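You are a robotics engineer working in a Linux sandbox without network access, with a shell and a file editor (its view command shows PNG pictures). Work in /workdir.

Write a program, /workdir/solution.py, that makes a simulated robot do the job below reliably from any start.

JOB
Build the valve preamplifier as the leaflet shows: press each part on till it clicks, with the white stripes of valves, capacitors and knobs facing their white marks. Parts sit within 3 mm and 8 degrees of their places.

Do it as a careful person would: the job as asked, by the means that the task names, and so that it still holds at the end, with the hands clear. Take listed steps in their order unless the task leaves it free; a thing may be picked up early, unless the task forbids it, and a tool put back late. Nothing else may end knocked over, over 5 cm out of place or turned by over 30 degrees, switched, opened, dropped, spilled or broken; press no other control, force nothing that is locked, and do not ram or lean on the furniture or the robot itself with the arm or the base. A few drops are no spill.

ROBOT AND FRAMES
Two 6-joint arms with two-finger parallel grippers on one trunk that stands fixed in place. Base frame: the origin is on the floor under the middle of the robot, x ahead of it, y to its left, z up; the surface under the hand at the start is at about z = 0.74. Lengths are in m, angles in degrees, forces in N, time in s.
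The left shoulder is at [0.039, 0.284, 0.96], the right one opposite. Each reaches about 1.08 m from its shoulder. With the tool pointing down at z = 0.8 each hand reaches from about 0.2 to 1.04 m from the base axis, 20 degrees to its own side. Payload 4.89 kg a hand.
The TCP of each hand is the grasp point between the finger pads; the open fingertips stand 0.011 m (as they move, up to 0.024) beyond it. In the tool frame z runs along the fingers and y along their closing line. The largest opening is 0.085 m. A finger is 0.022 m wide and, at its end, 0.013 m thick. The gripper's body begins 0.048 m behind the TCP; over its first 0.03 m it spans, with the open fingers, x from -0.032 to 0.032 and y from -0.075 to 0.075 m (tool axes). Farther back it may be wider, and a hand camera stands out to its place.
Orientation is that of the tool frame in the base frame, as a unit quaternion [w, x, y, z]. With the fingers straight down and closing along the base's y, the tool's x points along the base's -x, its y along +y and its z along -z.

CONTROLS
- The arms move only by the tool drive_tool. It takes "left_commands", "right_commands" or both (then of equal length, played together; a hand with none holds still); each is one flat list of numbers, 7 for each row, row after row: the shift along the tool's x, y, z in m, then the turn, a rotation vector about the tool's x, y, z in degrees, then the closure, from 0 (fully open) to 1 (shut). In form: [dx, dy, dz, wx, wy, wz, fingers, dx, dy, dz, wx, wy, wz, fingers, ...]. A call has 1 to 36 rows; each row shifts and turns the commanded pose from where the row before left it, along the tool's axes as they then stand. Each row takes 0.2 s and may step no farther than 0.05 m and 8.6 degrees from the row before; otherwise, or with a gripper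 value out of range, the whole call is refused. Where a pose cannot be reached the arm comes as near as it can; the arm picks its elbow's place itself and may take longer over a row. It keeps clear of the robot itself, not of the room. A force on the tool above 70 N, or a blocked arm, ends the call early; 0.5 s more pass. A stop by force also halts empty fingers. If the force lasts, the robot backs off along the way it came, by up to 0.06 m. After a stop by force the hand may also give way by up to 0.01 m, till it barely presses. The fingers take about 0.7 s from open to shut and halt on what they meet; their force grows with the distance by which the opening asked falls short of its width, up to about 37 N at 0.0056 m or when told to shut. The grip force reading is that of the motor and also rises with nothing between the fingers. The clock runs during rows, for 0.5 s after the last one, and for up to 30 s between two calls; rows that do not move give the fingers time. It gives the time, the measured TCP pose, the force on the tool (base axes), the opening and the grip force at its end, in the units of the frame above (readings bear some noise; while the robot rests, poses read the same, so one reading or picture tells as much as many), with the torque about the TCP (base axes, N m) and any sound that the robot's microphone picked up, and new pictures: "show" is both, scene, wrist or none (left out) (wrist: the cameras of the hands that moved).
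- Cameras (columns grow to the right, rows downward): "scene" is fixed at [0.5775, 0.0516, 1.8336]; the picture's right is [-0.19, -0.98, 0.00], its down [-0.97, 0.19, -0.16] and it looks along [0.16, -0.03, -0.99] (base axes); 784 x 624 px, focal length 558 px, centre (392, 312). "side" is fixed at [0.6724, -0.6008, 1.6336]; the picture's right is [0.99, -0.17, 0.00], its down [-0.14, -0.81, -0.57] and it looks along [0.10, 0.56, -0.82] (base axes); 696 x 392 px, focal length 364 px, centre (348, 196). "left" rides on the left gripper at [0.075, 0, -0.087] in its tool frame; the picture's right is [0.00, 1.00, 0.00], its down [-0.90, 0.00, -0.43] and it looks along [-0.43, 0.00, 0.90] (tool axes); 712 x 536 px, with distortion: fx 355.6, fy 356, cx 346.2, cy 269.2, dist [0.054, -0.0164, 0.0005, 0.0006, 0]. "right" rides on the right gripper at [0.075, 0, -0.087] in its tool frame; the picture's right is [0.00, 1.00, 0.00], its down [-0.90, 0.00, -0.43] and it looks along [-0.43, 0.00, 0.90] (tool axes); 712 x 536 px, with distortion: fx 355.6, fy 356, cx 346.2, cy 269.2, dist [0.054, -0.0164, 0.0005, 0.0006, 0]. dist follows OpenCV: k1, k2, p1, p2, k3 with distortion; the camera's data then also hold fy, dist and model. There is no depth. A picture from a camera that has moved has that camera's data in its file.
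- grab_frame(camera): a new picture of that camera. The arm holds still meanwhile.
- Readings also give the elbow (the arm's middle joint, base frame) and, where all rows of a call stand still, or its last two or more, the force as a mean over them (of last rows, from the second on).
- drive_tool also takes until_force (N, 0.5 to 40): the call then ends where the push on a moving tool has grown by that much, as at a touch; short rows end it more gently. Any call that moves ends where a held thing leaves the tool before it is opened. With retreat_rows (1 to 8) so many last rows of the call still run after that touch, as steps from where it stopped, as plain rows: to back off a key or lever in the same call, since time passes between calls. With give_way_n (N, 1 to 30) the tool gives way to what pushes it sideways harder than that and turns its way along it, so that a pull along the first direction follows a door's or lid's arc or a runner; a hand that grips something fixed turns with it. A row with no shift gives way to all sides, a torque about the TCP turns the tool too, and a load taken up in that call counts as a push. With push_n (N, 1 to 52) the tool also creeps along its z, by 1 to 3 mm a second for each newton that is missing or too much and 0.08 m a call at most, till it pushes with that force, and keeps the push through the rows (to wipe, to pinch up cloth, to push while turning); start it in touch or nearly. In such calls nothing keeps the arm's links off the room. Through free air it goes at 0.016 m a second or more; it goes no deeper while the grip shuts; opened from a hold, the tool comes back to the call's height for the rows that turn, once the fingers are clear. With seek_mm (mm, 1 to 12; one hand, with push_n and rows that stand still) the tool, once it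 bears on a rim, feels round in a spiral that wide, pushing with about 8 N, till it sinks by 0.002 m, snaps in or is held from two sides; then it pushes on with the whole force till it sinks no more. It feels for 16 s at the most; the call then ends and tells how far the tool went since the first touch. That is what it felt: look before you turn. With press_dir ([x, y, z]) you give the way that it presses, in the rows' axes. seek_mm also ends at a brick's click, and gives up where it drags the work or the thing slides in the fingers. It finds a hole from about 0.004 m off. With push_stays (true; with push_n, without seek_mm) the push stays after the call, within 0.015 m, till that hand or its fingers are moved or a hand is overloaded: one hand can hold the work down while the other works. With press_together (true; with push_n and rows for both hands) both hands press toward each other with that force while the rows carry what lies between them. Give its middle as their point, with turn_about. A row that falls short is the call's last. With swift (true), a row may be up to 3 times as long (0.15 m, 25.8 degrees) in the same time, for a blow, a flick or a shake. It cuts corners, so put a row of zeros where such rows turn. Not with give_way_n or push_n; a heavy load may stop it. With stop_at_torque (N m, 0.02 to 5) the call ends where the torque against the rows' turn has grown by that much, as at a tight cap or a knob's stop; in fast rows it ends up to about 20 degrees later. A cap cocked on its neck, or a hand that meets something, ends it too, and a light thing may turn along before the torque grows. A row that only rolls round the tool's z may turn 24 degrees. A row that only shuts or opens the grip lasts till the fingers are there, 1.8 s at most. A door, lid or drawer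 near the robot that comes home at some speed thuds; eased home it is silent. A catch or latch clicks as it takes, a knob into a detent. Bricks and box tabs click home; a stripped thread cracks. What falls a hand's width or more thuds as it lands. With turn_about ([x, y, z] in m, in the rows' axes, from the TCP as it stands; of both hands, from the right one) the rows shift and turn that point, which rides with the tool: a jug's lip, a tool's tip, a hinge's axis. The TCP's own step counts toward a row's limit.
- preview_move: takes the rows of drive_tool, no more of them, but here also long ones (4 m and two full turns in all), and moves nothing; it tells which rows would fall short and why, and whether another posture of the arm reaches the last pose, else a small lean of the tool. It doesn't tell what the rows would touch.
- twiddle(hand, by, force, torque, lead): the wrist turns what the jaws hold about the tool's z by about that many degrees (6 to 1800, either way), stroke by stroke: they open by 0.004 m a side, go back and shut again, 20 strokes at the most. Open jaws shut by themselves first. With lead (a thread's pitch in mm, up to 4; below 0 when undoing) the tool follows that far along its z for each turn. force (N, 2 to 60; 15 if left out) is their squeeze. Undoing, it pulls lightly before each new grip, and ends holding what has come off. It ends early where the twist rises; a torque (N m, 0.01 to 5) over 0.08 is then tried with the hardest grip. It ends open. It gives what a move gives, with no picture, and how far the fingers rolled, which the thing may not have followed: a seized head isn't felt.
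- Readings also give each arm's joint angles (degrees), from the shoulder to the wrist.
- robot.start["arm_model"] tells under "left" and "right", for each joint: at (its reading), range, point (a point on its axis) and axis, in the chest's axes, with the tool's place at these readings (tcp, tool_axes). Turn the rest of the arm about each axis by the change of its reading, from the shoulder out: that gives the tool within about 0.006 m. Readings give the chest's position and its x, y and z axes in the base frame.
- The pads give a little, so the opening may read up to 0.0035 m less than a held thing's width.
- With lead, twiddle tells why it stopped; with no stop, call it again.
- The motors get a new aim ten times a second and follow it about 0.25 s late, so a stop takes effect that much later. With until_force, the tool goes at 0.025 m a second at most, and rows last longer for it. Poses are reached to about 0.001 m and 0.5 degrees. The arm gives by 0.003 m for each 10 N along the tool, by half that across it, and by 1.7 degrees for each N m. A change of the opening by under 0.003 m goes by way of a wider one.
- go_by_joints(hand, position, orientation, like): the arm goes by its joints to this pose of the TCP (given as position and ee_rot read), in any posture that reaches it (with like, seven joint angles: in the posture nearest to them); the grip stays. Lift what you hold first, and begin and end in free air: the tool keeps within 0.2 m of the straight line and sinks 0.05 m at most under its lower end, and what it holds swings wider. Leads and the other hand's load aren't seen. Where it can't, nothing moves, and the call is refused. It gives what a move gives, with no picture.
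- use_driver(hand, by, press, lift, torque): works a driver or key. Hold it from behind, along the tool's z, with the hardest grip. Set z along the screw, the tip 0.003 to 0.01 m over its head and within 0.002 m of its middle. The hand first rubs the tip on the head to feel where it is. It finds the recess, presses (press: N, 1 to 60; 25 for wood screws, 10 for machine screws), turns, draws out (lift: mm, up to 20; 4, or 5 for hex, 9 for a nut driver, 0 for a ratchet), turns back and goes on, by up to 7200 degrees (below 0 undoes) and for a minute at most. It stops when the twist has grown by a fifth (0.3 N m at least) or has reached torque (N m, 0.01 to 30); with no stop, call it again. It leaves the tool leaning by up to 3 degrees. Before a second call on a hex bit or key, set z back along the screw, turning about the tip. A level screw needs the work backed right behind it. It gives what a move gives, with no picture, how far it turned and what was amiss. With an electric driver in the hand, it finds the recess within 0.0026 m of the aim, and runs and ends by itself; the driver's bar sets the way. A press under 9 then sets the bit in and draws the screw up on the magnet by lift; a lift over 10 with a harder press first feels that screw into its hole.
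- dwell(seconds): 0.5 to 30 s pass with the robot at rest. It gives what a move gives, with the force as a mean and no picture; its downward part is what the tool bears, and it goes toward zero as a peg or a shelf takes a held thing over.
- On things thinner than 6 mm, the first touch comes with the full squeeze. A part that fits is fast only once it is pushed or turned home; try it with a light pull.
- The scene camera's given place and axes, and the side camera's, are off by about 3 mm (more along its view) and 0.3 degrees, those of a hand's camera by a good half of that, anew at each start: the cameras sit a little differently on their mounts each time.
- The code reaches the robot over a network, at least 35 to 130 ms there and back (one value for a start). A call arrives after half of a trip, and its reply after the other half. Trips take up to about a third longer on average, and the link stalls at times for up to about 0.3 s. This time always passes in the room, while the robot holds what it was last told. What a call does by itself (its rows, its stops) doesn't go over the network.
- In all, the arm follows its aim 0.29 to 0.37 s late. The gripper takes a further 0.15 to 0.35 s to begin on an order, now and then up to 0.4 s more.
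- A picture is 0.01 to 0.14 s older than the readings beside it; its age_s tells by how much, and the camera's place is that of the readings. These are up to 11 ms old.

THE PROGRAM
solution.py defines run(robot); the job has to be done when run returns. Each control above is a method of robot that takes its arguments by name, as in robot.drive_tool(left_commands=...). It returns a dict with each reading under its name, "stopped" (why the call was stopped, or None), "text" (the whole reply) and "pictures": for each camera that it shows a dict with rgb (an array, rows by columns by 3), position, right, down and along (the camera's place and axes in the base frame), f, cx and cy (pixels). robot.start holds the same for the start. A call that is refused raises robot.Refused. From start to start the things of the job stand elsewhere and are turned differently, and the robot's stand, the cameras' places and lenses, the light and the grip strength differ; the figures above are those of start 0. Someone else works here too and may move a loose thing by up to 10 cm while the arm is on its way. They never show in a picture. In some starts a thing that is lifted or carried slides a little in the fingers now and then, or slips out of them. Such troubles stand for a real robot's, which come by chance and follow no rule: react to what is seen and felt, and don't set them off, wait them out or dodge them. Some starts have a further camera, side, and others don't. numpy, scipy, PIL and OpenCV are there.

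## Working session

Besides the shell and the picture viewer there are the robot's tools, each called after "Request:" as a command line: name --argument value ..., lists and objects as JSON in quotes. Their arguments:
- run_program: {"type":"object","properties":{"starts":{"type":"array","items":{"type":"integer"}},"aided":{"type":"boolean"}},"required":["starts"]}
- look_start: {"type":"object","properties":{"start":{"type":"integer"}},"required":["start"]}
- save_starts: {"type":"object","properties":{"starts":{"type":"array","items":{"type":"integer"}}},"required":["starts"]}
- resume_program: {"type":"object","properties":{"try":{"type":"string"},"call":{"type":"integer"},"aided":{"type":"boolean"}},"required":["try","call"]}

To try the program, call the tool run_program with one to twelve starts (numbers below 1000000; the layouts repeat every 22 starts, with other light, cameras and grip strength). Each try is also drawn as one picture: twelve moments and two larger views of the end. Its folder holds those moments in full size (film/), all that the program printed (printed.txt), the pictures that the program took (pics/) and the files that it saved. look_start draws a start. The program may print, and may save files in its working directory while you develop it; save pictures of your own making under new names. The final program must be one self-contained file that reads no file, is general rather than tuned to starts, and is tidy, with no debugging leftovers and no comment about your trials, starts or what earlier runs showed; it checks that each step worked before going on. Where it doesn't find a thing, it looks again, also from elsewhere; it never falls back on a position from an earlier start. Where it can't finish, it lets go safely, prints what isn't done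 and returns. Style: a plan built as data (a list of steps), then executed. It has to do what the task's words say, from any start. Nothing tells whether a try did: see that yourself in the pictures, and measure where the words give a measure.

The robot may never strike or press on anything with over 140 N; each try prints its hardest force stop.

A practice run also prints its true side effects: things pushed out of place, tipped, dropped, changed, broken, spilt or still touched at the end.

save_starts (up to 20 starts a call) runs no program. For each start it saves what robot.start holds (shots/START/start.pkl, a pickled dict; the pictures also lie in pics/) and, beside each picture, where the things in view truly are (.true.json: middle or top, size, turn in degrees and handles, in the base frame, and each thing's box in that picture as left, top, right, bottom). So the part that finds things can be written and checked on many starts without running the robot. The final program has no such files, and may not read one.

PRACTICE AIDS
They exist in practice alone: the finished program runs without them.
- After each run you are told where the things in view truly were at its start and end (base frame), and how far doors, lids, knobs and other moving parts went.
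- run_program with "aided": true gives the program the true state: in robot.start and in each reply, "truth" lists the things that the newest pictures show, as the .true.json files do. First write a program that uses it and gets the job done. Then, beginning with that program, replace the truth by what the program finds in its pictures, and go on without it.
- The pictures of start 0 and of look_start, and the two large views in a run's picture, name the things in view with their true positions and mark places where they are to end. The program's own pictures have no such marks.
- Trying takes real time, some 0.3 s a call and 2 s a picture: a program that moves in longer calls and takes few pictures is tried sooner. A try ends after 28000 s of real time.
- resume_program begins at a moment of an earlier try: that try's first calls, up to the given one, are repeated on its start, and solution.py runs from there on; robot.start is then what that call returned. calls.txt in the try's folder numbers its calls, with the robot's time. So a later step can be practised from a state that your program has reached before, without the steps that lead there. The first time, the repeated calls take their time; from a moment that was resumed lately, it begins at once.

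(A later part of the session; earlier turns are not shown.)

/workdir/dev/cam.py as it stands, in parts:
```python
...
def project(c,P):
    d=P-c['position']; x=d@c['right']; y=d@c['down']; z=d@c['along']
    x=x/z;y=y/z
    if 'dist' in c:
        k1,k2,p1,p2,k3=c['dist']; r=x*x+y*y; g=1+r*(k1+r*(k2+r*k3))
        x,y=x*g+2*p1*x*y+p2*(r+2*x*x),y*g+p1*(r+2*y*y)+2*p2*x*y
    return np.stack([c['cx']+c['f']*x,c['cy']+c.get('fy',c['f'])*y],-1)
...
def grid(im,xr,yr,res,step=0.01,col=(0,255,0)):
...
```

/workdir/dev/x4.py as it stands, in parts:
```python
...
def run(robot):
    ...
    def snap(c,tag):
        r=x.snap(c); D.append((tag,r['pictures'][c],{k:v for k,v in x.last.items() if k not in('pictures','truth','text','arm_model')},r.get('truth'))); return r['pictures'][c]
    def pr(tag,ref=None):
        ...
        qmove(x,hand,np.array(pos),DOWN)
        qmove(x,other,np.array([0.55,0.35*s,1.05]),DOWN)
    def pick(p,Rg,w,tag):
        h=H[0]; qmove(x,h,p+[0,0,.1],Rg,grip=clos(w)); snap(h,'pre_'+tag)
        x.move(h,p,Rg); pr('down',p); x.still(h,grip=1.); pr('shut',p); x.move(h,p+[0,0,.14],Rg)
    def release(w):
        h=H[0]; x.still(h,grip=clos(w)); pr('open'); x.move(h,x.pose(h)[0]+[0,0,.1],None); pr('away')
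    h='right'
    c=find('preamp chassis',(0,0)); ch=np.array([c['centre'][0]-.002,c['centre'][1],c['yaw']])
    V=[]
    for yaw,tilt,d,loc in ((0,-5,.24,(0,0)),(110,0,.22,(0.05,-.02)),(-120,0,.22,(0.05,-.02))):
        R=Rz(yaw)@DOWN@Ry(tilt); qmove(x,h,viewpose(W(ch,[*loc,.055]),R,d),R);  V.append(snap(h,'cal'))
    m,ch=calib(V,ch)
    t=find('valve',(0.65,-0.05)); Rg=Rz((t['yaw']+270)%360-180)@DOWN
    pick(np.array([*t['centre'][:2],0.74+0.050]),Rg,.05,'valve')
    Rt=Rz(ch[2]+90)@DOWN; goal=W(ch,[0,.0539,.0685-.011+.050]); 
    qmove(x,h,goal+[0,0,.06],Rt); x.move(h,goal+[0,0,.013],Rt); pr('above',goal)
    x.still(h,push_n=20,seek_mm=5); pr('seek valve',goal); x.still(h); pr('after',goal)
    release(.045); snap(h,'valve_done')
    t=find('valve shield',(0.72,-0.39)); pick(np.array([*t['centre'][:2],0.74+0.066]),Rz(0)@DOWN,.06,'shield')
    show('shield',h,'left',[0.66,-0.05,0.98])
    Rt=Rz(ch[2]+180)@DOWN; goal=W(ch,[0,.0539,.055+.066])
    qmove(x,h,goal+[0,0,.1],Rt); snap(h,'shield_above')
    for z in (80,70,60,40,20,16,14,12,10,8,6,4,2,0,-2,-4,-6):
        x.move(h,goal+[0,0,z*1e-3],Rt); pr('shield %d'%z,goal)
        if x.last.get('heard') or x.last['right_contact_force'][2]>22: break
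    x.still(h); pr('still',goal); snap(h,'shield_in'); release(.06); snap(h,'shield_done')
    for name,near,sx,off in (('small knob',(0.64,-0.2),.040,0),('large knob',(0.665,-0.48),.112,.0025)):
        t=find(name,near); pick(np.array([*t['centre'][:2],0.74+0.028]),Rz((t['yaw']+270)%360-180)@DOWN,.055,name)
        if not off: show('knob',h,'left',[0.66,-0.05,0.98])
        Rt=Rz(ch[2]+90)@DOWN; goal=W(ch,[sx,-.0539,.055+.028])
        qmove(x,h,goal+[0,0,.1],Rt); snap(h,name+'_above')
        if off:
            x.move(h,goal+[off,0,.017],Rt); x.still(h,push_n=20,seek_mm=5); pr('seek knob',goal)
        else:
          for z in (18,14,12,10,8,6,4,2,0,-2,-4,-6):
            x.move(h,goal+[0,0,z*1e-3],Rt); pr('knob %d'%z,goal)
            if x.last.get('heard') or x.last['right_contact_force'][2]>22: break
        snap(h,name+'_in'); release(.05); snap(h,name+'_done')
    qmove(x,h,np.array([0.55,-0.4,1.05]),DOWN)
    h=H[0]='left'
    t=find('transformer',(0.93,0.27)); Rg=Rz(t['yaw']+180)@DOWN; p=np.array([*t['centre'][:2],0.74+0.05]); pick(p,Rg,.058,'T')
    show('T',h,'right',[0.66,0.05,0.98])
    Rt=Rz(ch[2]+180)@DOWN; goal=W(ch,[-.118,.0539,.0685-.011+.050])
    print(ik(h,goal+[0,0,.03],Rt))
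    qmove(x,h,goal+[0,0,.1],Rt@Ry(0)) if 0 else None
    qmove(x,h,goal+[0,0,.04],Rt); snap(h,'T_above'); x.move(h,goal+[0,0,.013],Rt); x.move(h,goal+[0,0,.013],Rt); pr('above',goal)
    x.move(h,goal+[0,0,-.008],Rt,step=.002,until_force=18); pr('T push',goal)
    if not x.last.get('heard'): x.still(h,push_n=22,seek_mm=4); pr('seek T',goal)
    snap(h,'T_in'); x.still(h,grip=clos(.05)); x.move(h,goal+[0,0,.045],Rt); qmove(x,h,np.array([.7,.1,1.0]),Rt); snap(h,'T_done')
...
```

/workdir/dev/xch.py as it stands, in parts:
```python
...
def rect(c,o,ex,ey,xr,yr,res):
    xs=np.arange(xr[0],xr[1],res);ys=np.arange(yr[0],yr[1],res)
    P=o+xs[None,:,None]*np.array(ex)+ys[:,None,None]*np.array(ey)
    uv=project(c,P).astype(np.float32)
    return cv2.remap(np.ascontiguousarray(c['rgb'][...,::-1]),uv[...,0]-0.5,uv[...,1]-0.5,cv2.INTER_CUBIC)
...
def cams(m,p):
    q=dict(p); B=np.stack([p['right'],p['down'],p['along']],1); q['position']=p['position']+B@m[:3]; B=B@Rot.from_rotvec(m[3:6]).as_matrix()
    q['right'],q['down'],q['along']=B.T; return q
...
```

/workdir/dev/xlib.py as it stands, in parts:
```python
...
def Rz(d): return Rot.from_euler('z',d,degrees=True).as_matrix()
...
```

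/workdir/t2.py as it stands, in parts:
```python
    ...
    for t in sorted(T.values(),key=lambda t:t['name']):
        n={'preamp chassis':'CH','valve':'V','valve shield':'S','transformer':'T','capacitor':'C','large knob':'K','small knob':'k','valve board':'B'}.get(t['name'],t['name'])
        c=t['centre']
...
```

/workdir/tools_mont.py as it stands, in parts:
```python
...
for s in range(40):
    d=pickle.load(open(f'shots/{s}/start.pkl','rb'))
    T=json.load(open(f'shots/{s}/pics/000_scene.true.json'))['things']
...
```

View /workdir/v/o.png

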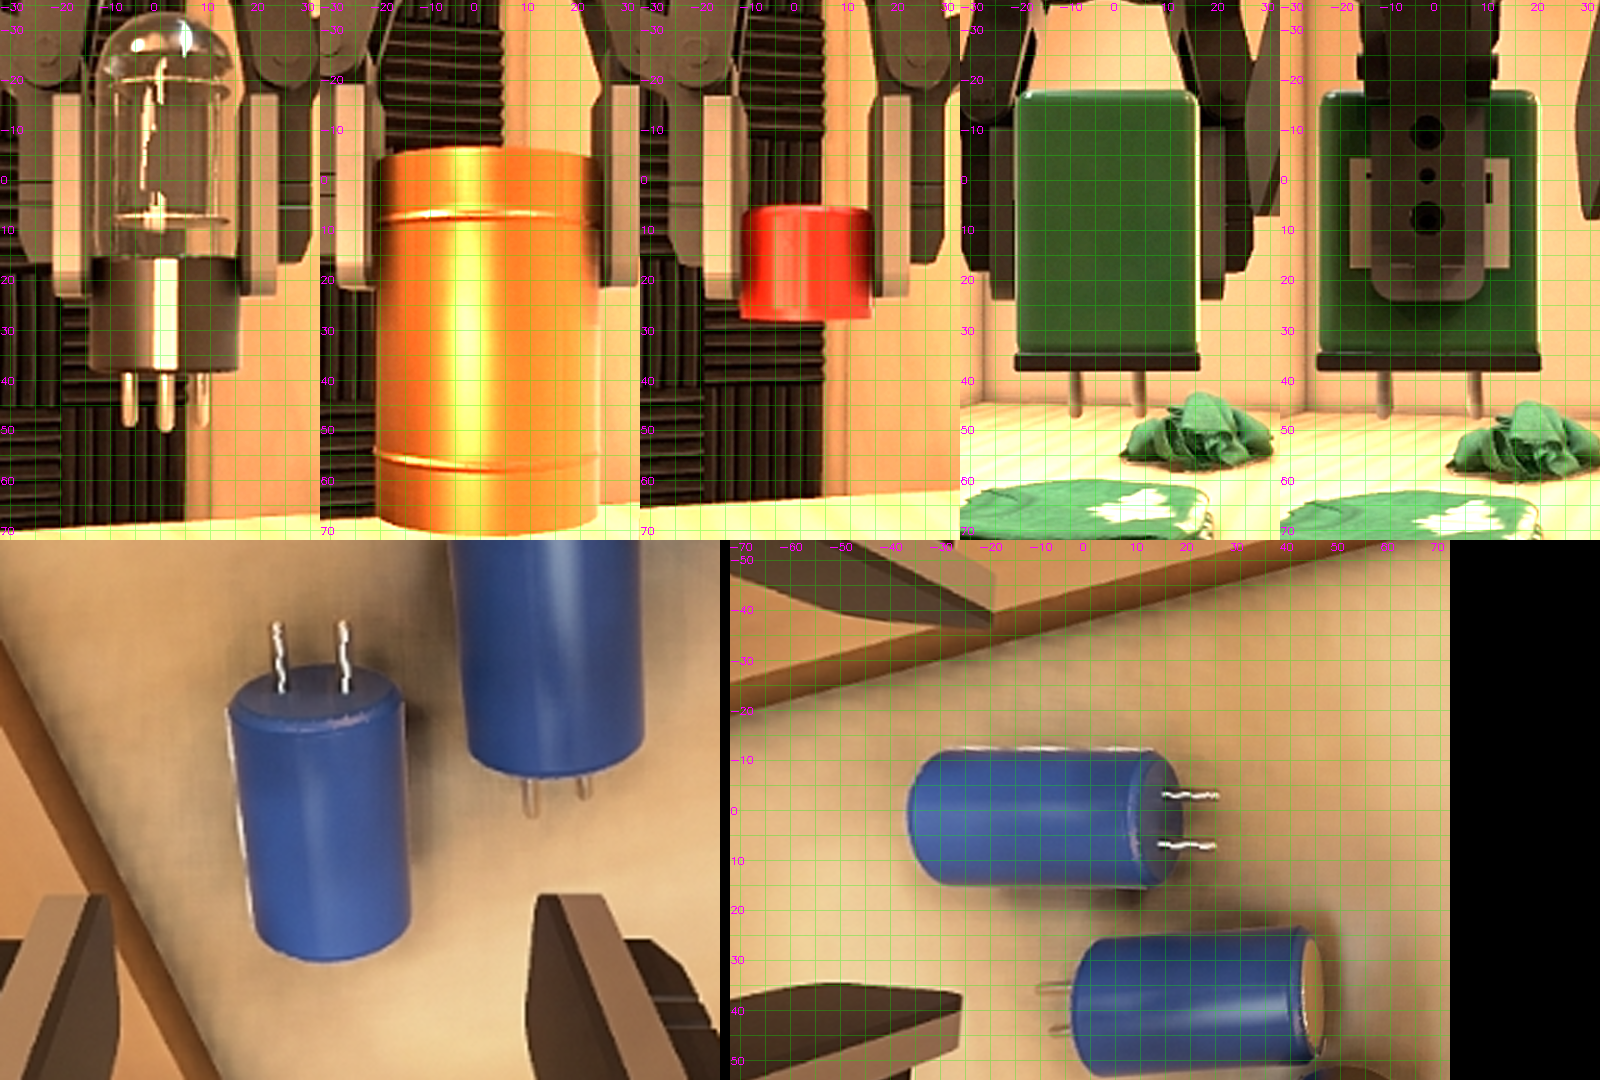

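```bash
cd /workdir; python3 - <<'E'
import sys,json,glob;sys.path.insert(0,'dev')
from cam import *; from xlib import *; from mont import mont
exec(open('dev/xch.py').read())
seen={}
for s in range(40):
  for c in ('scene','side','left','right'):
    for t in json.load(open(f'shots/{s}/pics/000_{c}.true.json'))['things']:
        if 'leaf' in t['name'] and s not in seen: seen[s]=t; print(s,{k:v for k,v in t.items() if k not in('box','name')})
D=[d for d in pickle.load(open('runs/004_start0/d.pkl','rb')) if d[0]=='ch']
m,ch=pickle.load(open('dev/cal0.pkl','rb'))
xr=(-0.15,0.15);yr=(-0.08,0.08);R=Rz(-91)
ims=[grid(rect(cams(m,D[i][1]),np.array([0.805,0.217,0.756]),R[:,1],R[:,0],xr,yr,.00025),xr,yr,.00025) for i in (10,)]
cv2.imwrite('v/o.png',np.vstack(ims))
E
```

```text
(no output)
```

View /workdir/v/o.png

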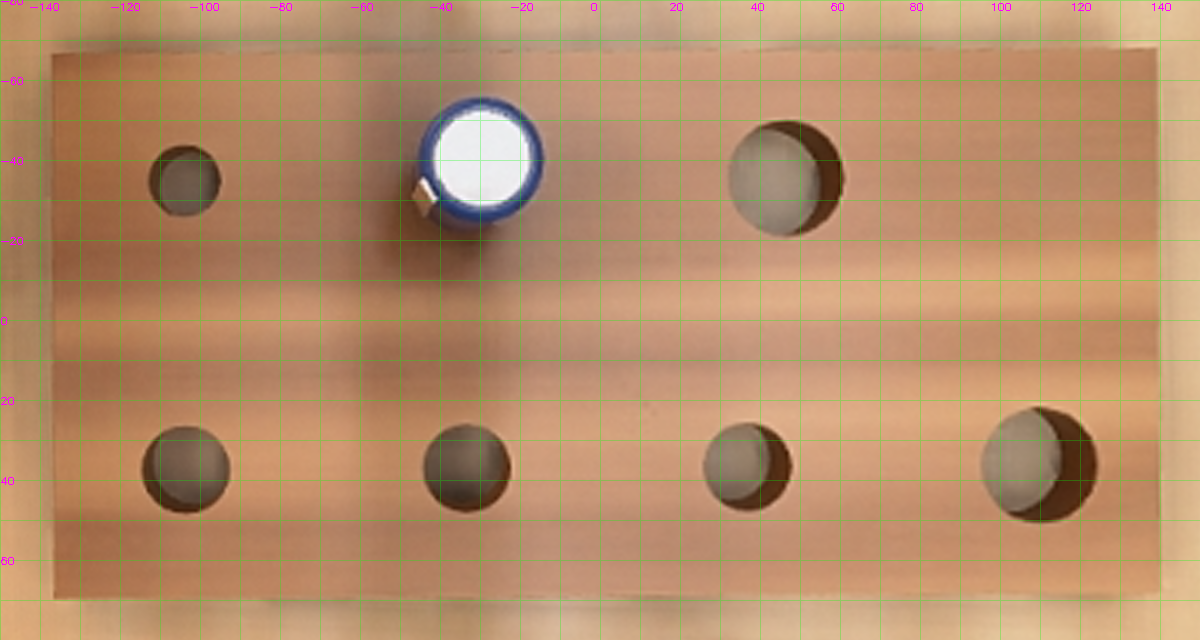

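```bash
cd /workdir; cat > dev/colstat.py <<'E'
import sys,json,glob;sys.path.insert(0,'dev')
from cam import *; from xlib import *; from mont import mont
S={}
def add(k,v): S.setdefault(k,[]).append(v)
for s in range(40):
  d=pickle.load(open(f'shots/{s}/start.pkl','rb'))
  for c in ('scene','side','left','right'):
    p=d['pictures'][c]; im=p['rgb'].astype(np.float32)+4
    L=np.log(im); rg=L[...,0]-L[...,1]; bg=L[...,2]-L[...,1]
    tab=(rg>0.12)&(rg<0.42)&(bg<-0.25)&(bg>-0.62)&(im[...,1]>95)&(im[...,0]<255)
    ref=np.median(L[tab],0); add('ref',ref[None]); N=L-ref
    def samp(P):
        uv=project(p,P).round().astype(int); ok=(uv[:,0]>2)&(uv[:,0]<im.shape[1]-2)&(uv[:,1]>2)&(uv[:,1]<(im.shape[0]-2 if c in('scene','side') else 315))
        return N[uv[ok,1],uv[ok,0]]
    for t in json.load(open(f'shots/{s}/pics/000_{c}.true.json'))['things']:
        n=t['name']; C=np.array(t['centre']); rng=np.random.default_rng(0)
        if n in('preamp chassis','valve board'):
            R=Rz(t['yaw']); P=C+(rng.uniform(-.45,.45,(60,3))*t['size'])@R.T; P[:,2]=0.795 if n[0]=='p' else 0.756
            if n[0]=='p': add('socket',samp(C+(np.array([[x+dx,.052+dy,.0345] for x in(-.058,0,.058) for dx,dy in((.009,.009),(-.009,.009))]))@R.T))
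        else: P=C+rng.normal(0,.004,(30,3))
        v=samp(P)
        if len(v)==0: continue
        if n=='transformer': n+='G' if np.median(v[:,0]-v[:,1])<-0.25 else 'Y'
        add(n,v)
    add('table',N[tab][::400])
    if c=='scene':
        add('floor',samp(np.c_[np.random.uniform(0.2,0.5,60),np.random.uniform(-.3,.3,60),np.zeros(60)]))
        add('leaflet',samp(np.c_[np.random.uniform(1.14,1.18,60),np.random.uniform(-.1,.05,60),np.full(60,.86)]))
cols={'table':(140,180,200),'floor':(30,50,90),'leaflet':(255,255,255),'valve board':(150,100,200),'preamp chassis':(200,200,120),'socket':(120,255,255),'valve':(150,150,150),'large knob':(255,0,255),'valve shield':(0,110,255),'small knob':(0,0,255),'transformerG':(0,200,0),'transformerY':(0,255,255),'capacitor':(255,80,0)}
A=np.zeros((700,1400,3),np.uint8)
for k in ['ref']+list(cols):
    v=np.vstack(S[k]); f=np.c_[v[:,0]-v[:,1],v[:,2]-v[:,1],v[:,1]]
    print('%-15s'%k,*[np.percentile(f[:,i],[5,25,50,75,95]).round(2) for i in range(3)])
    if k in cols:
      for a,b,g in f[np.random.permutation(len(f))[:1500]]:
        cv2.circle(A,(int(300+a*220),int(400-b*220)),1,cols[k],-1); cv2.circle(A,(int(1000+a*220),int(150-g*200)),1,cols[k],-1)
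for t in np.arange(-1.5,1.6,.5):
    cv2.putText(A,str(t),(int(300+t*220),690),0,.4,(255,255,255));cv2.putText(A,str(t),(0,int(400-t*220)),0,.4,(255,255,255));cv2.putText(A,str(t),(int(1000+t*220),690),0,.4,(255,255,255));cv2.putText(A,str(t-1),(700,int(150-(t-1)*200)),0,.4,(255,255,255))
cv2.imwrite('v/o.png',A)
E
python3 dev/colstat.py
```

```text
ref             [0.23 0.26 0.29 0.31 0.34] [-0.43 -0.41 -0.39 -0.37 -0.32] [4.74 4.84 4.92 5.01 5.1 ]
table           [-0.06 -0.02  0.    0.03  0.08] [-0.08 -0.03  0.01  0.04  0.08] [-0.27 -0.11  0.    0.08  0.16]
floor           [-0.03  0.17  0.21  0.23  0.27] [-0.25 -0.16 -0.11 -0.05  0.13] [-1.4  -1.11 -0.98 -0.87 -0.59]
leaflet         [-0.19 -0.14 -0.12 -0.09  0.01] [0.05 0.17 0.2  0.22 0.24] [-0.44  0.05  0.16  0.38  0.44]
valve board     [-0.05  0.05  0.09  0.14  0.2 ] [-0.25 -0.12  0.03  0.09  0.14] [-0.69 -0.38 -0.25 -0.17 -0.05]
preamp chassis  [-0.31 -0.28 -0.27 -0.24  0.03] [0.   0.32 0.34 0.36 0.38] [-1.19 -0.23 -0.07  0.02  0.11]
socket          [-0.01  0.04  0.06  0.09  0.12] [-0.28 -0.2  -0.1  -0.05  0.02] [-0.08  0.01  0.08  0.12  0.17]
valve           [-0.15 -0.09 -0.03  0.05  0.19] [-0.28 -0.01  0.1   0.16  0.23] [-1.55 -1.11 -0.7  -0.43 -0.11]
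large knob      [-0.28 -0.22 -0.16 -0.07  0.11] [-0.12  0.21  0.29  0.34  0.38] [-1.68 -1.13 -0.81 -0.5   0.26]
valve shield    [-0.11  0.09  0.45  0.52  0.82] [-1.14 -0.78 -0.53  0.05  0.23] [-2.7  -1.44 -0.94 -0.82 -0.42]
small knob      [0.05 0.47 0.67 0.9  1.16] [-0.41  0.07  0.23  0.3   0.35] [-1.66 -1.   -0.68 -0.45 -0.01]
transformerG    [-0.65 -0.58 -0.53 -0.47 -0.2 ] [-0.42 -0.29 -0.01  0.11  0.19] [-0.93 -0.69 -0.27 -0.1   0.03]
transformerY    [-0.13  0.01  0.05  0.18  0.27] [-1.61 -0.95 -0.52 -0.27  0.11] [-0.87 -0.37 -0.01  0.18  0.26]
capacitor       [-0.6  -0.52 -0.45 -0.34 -0.15] [0.33 0.66 0.76 0.85 0.91] [-1.01 -0.65 -0.48 -0.27  0.2 ]
```

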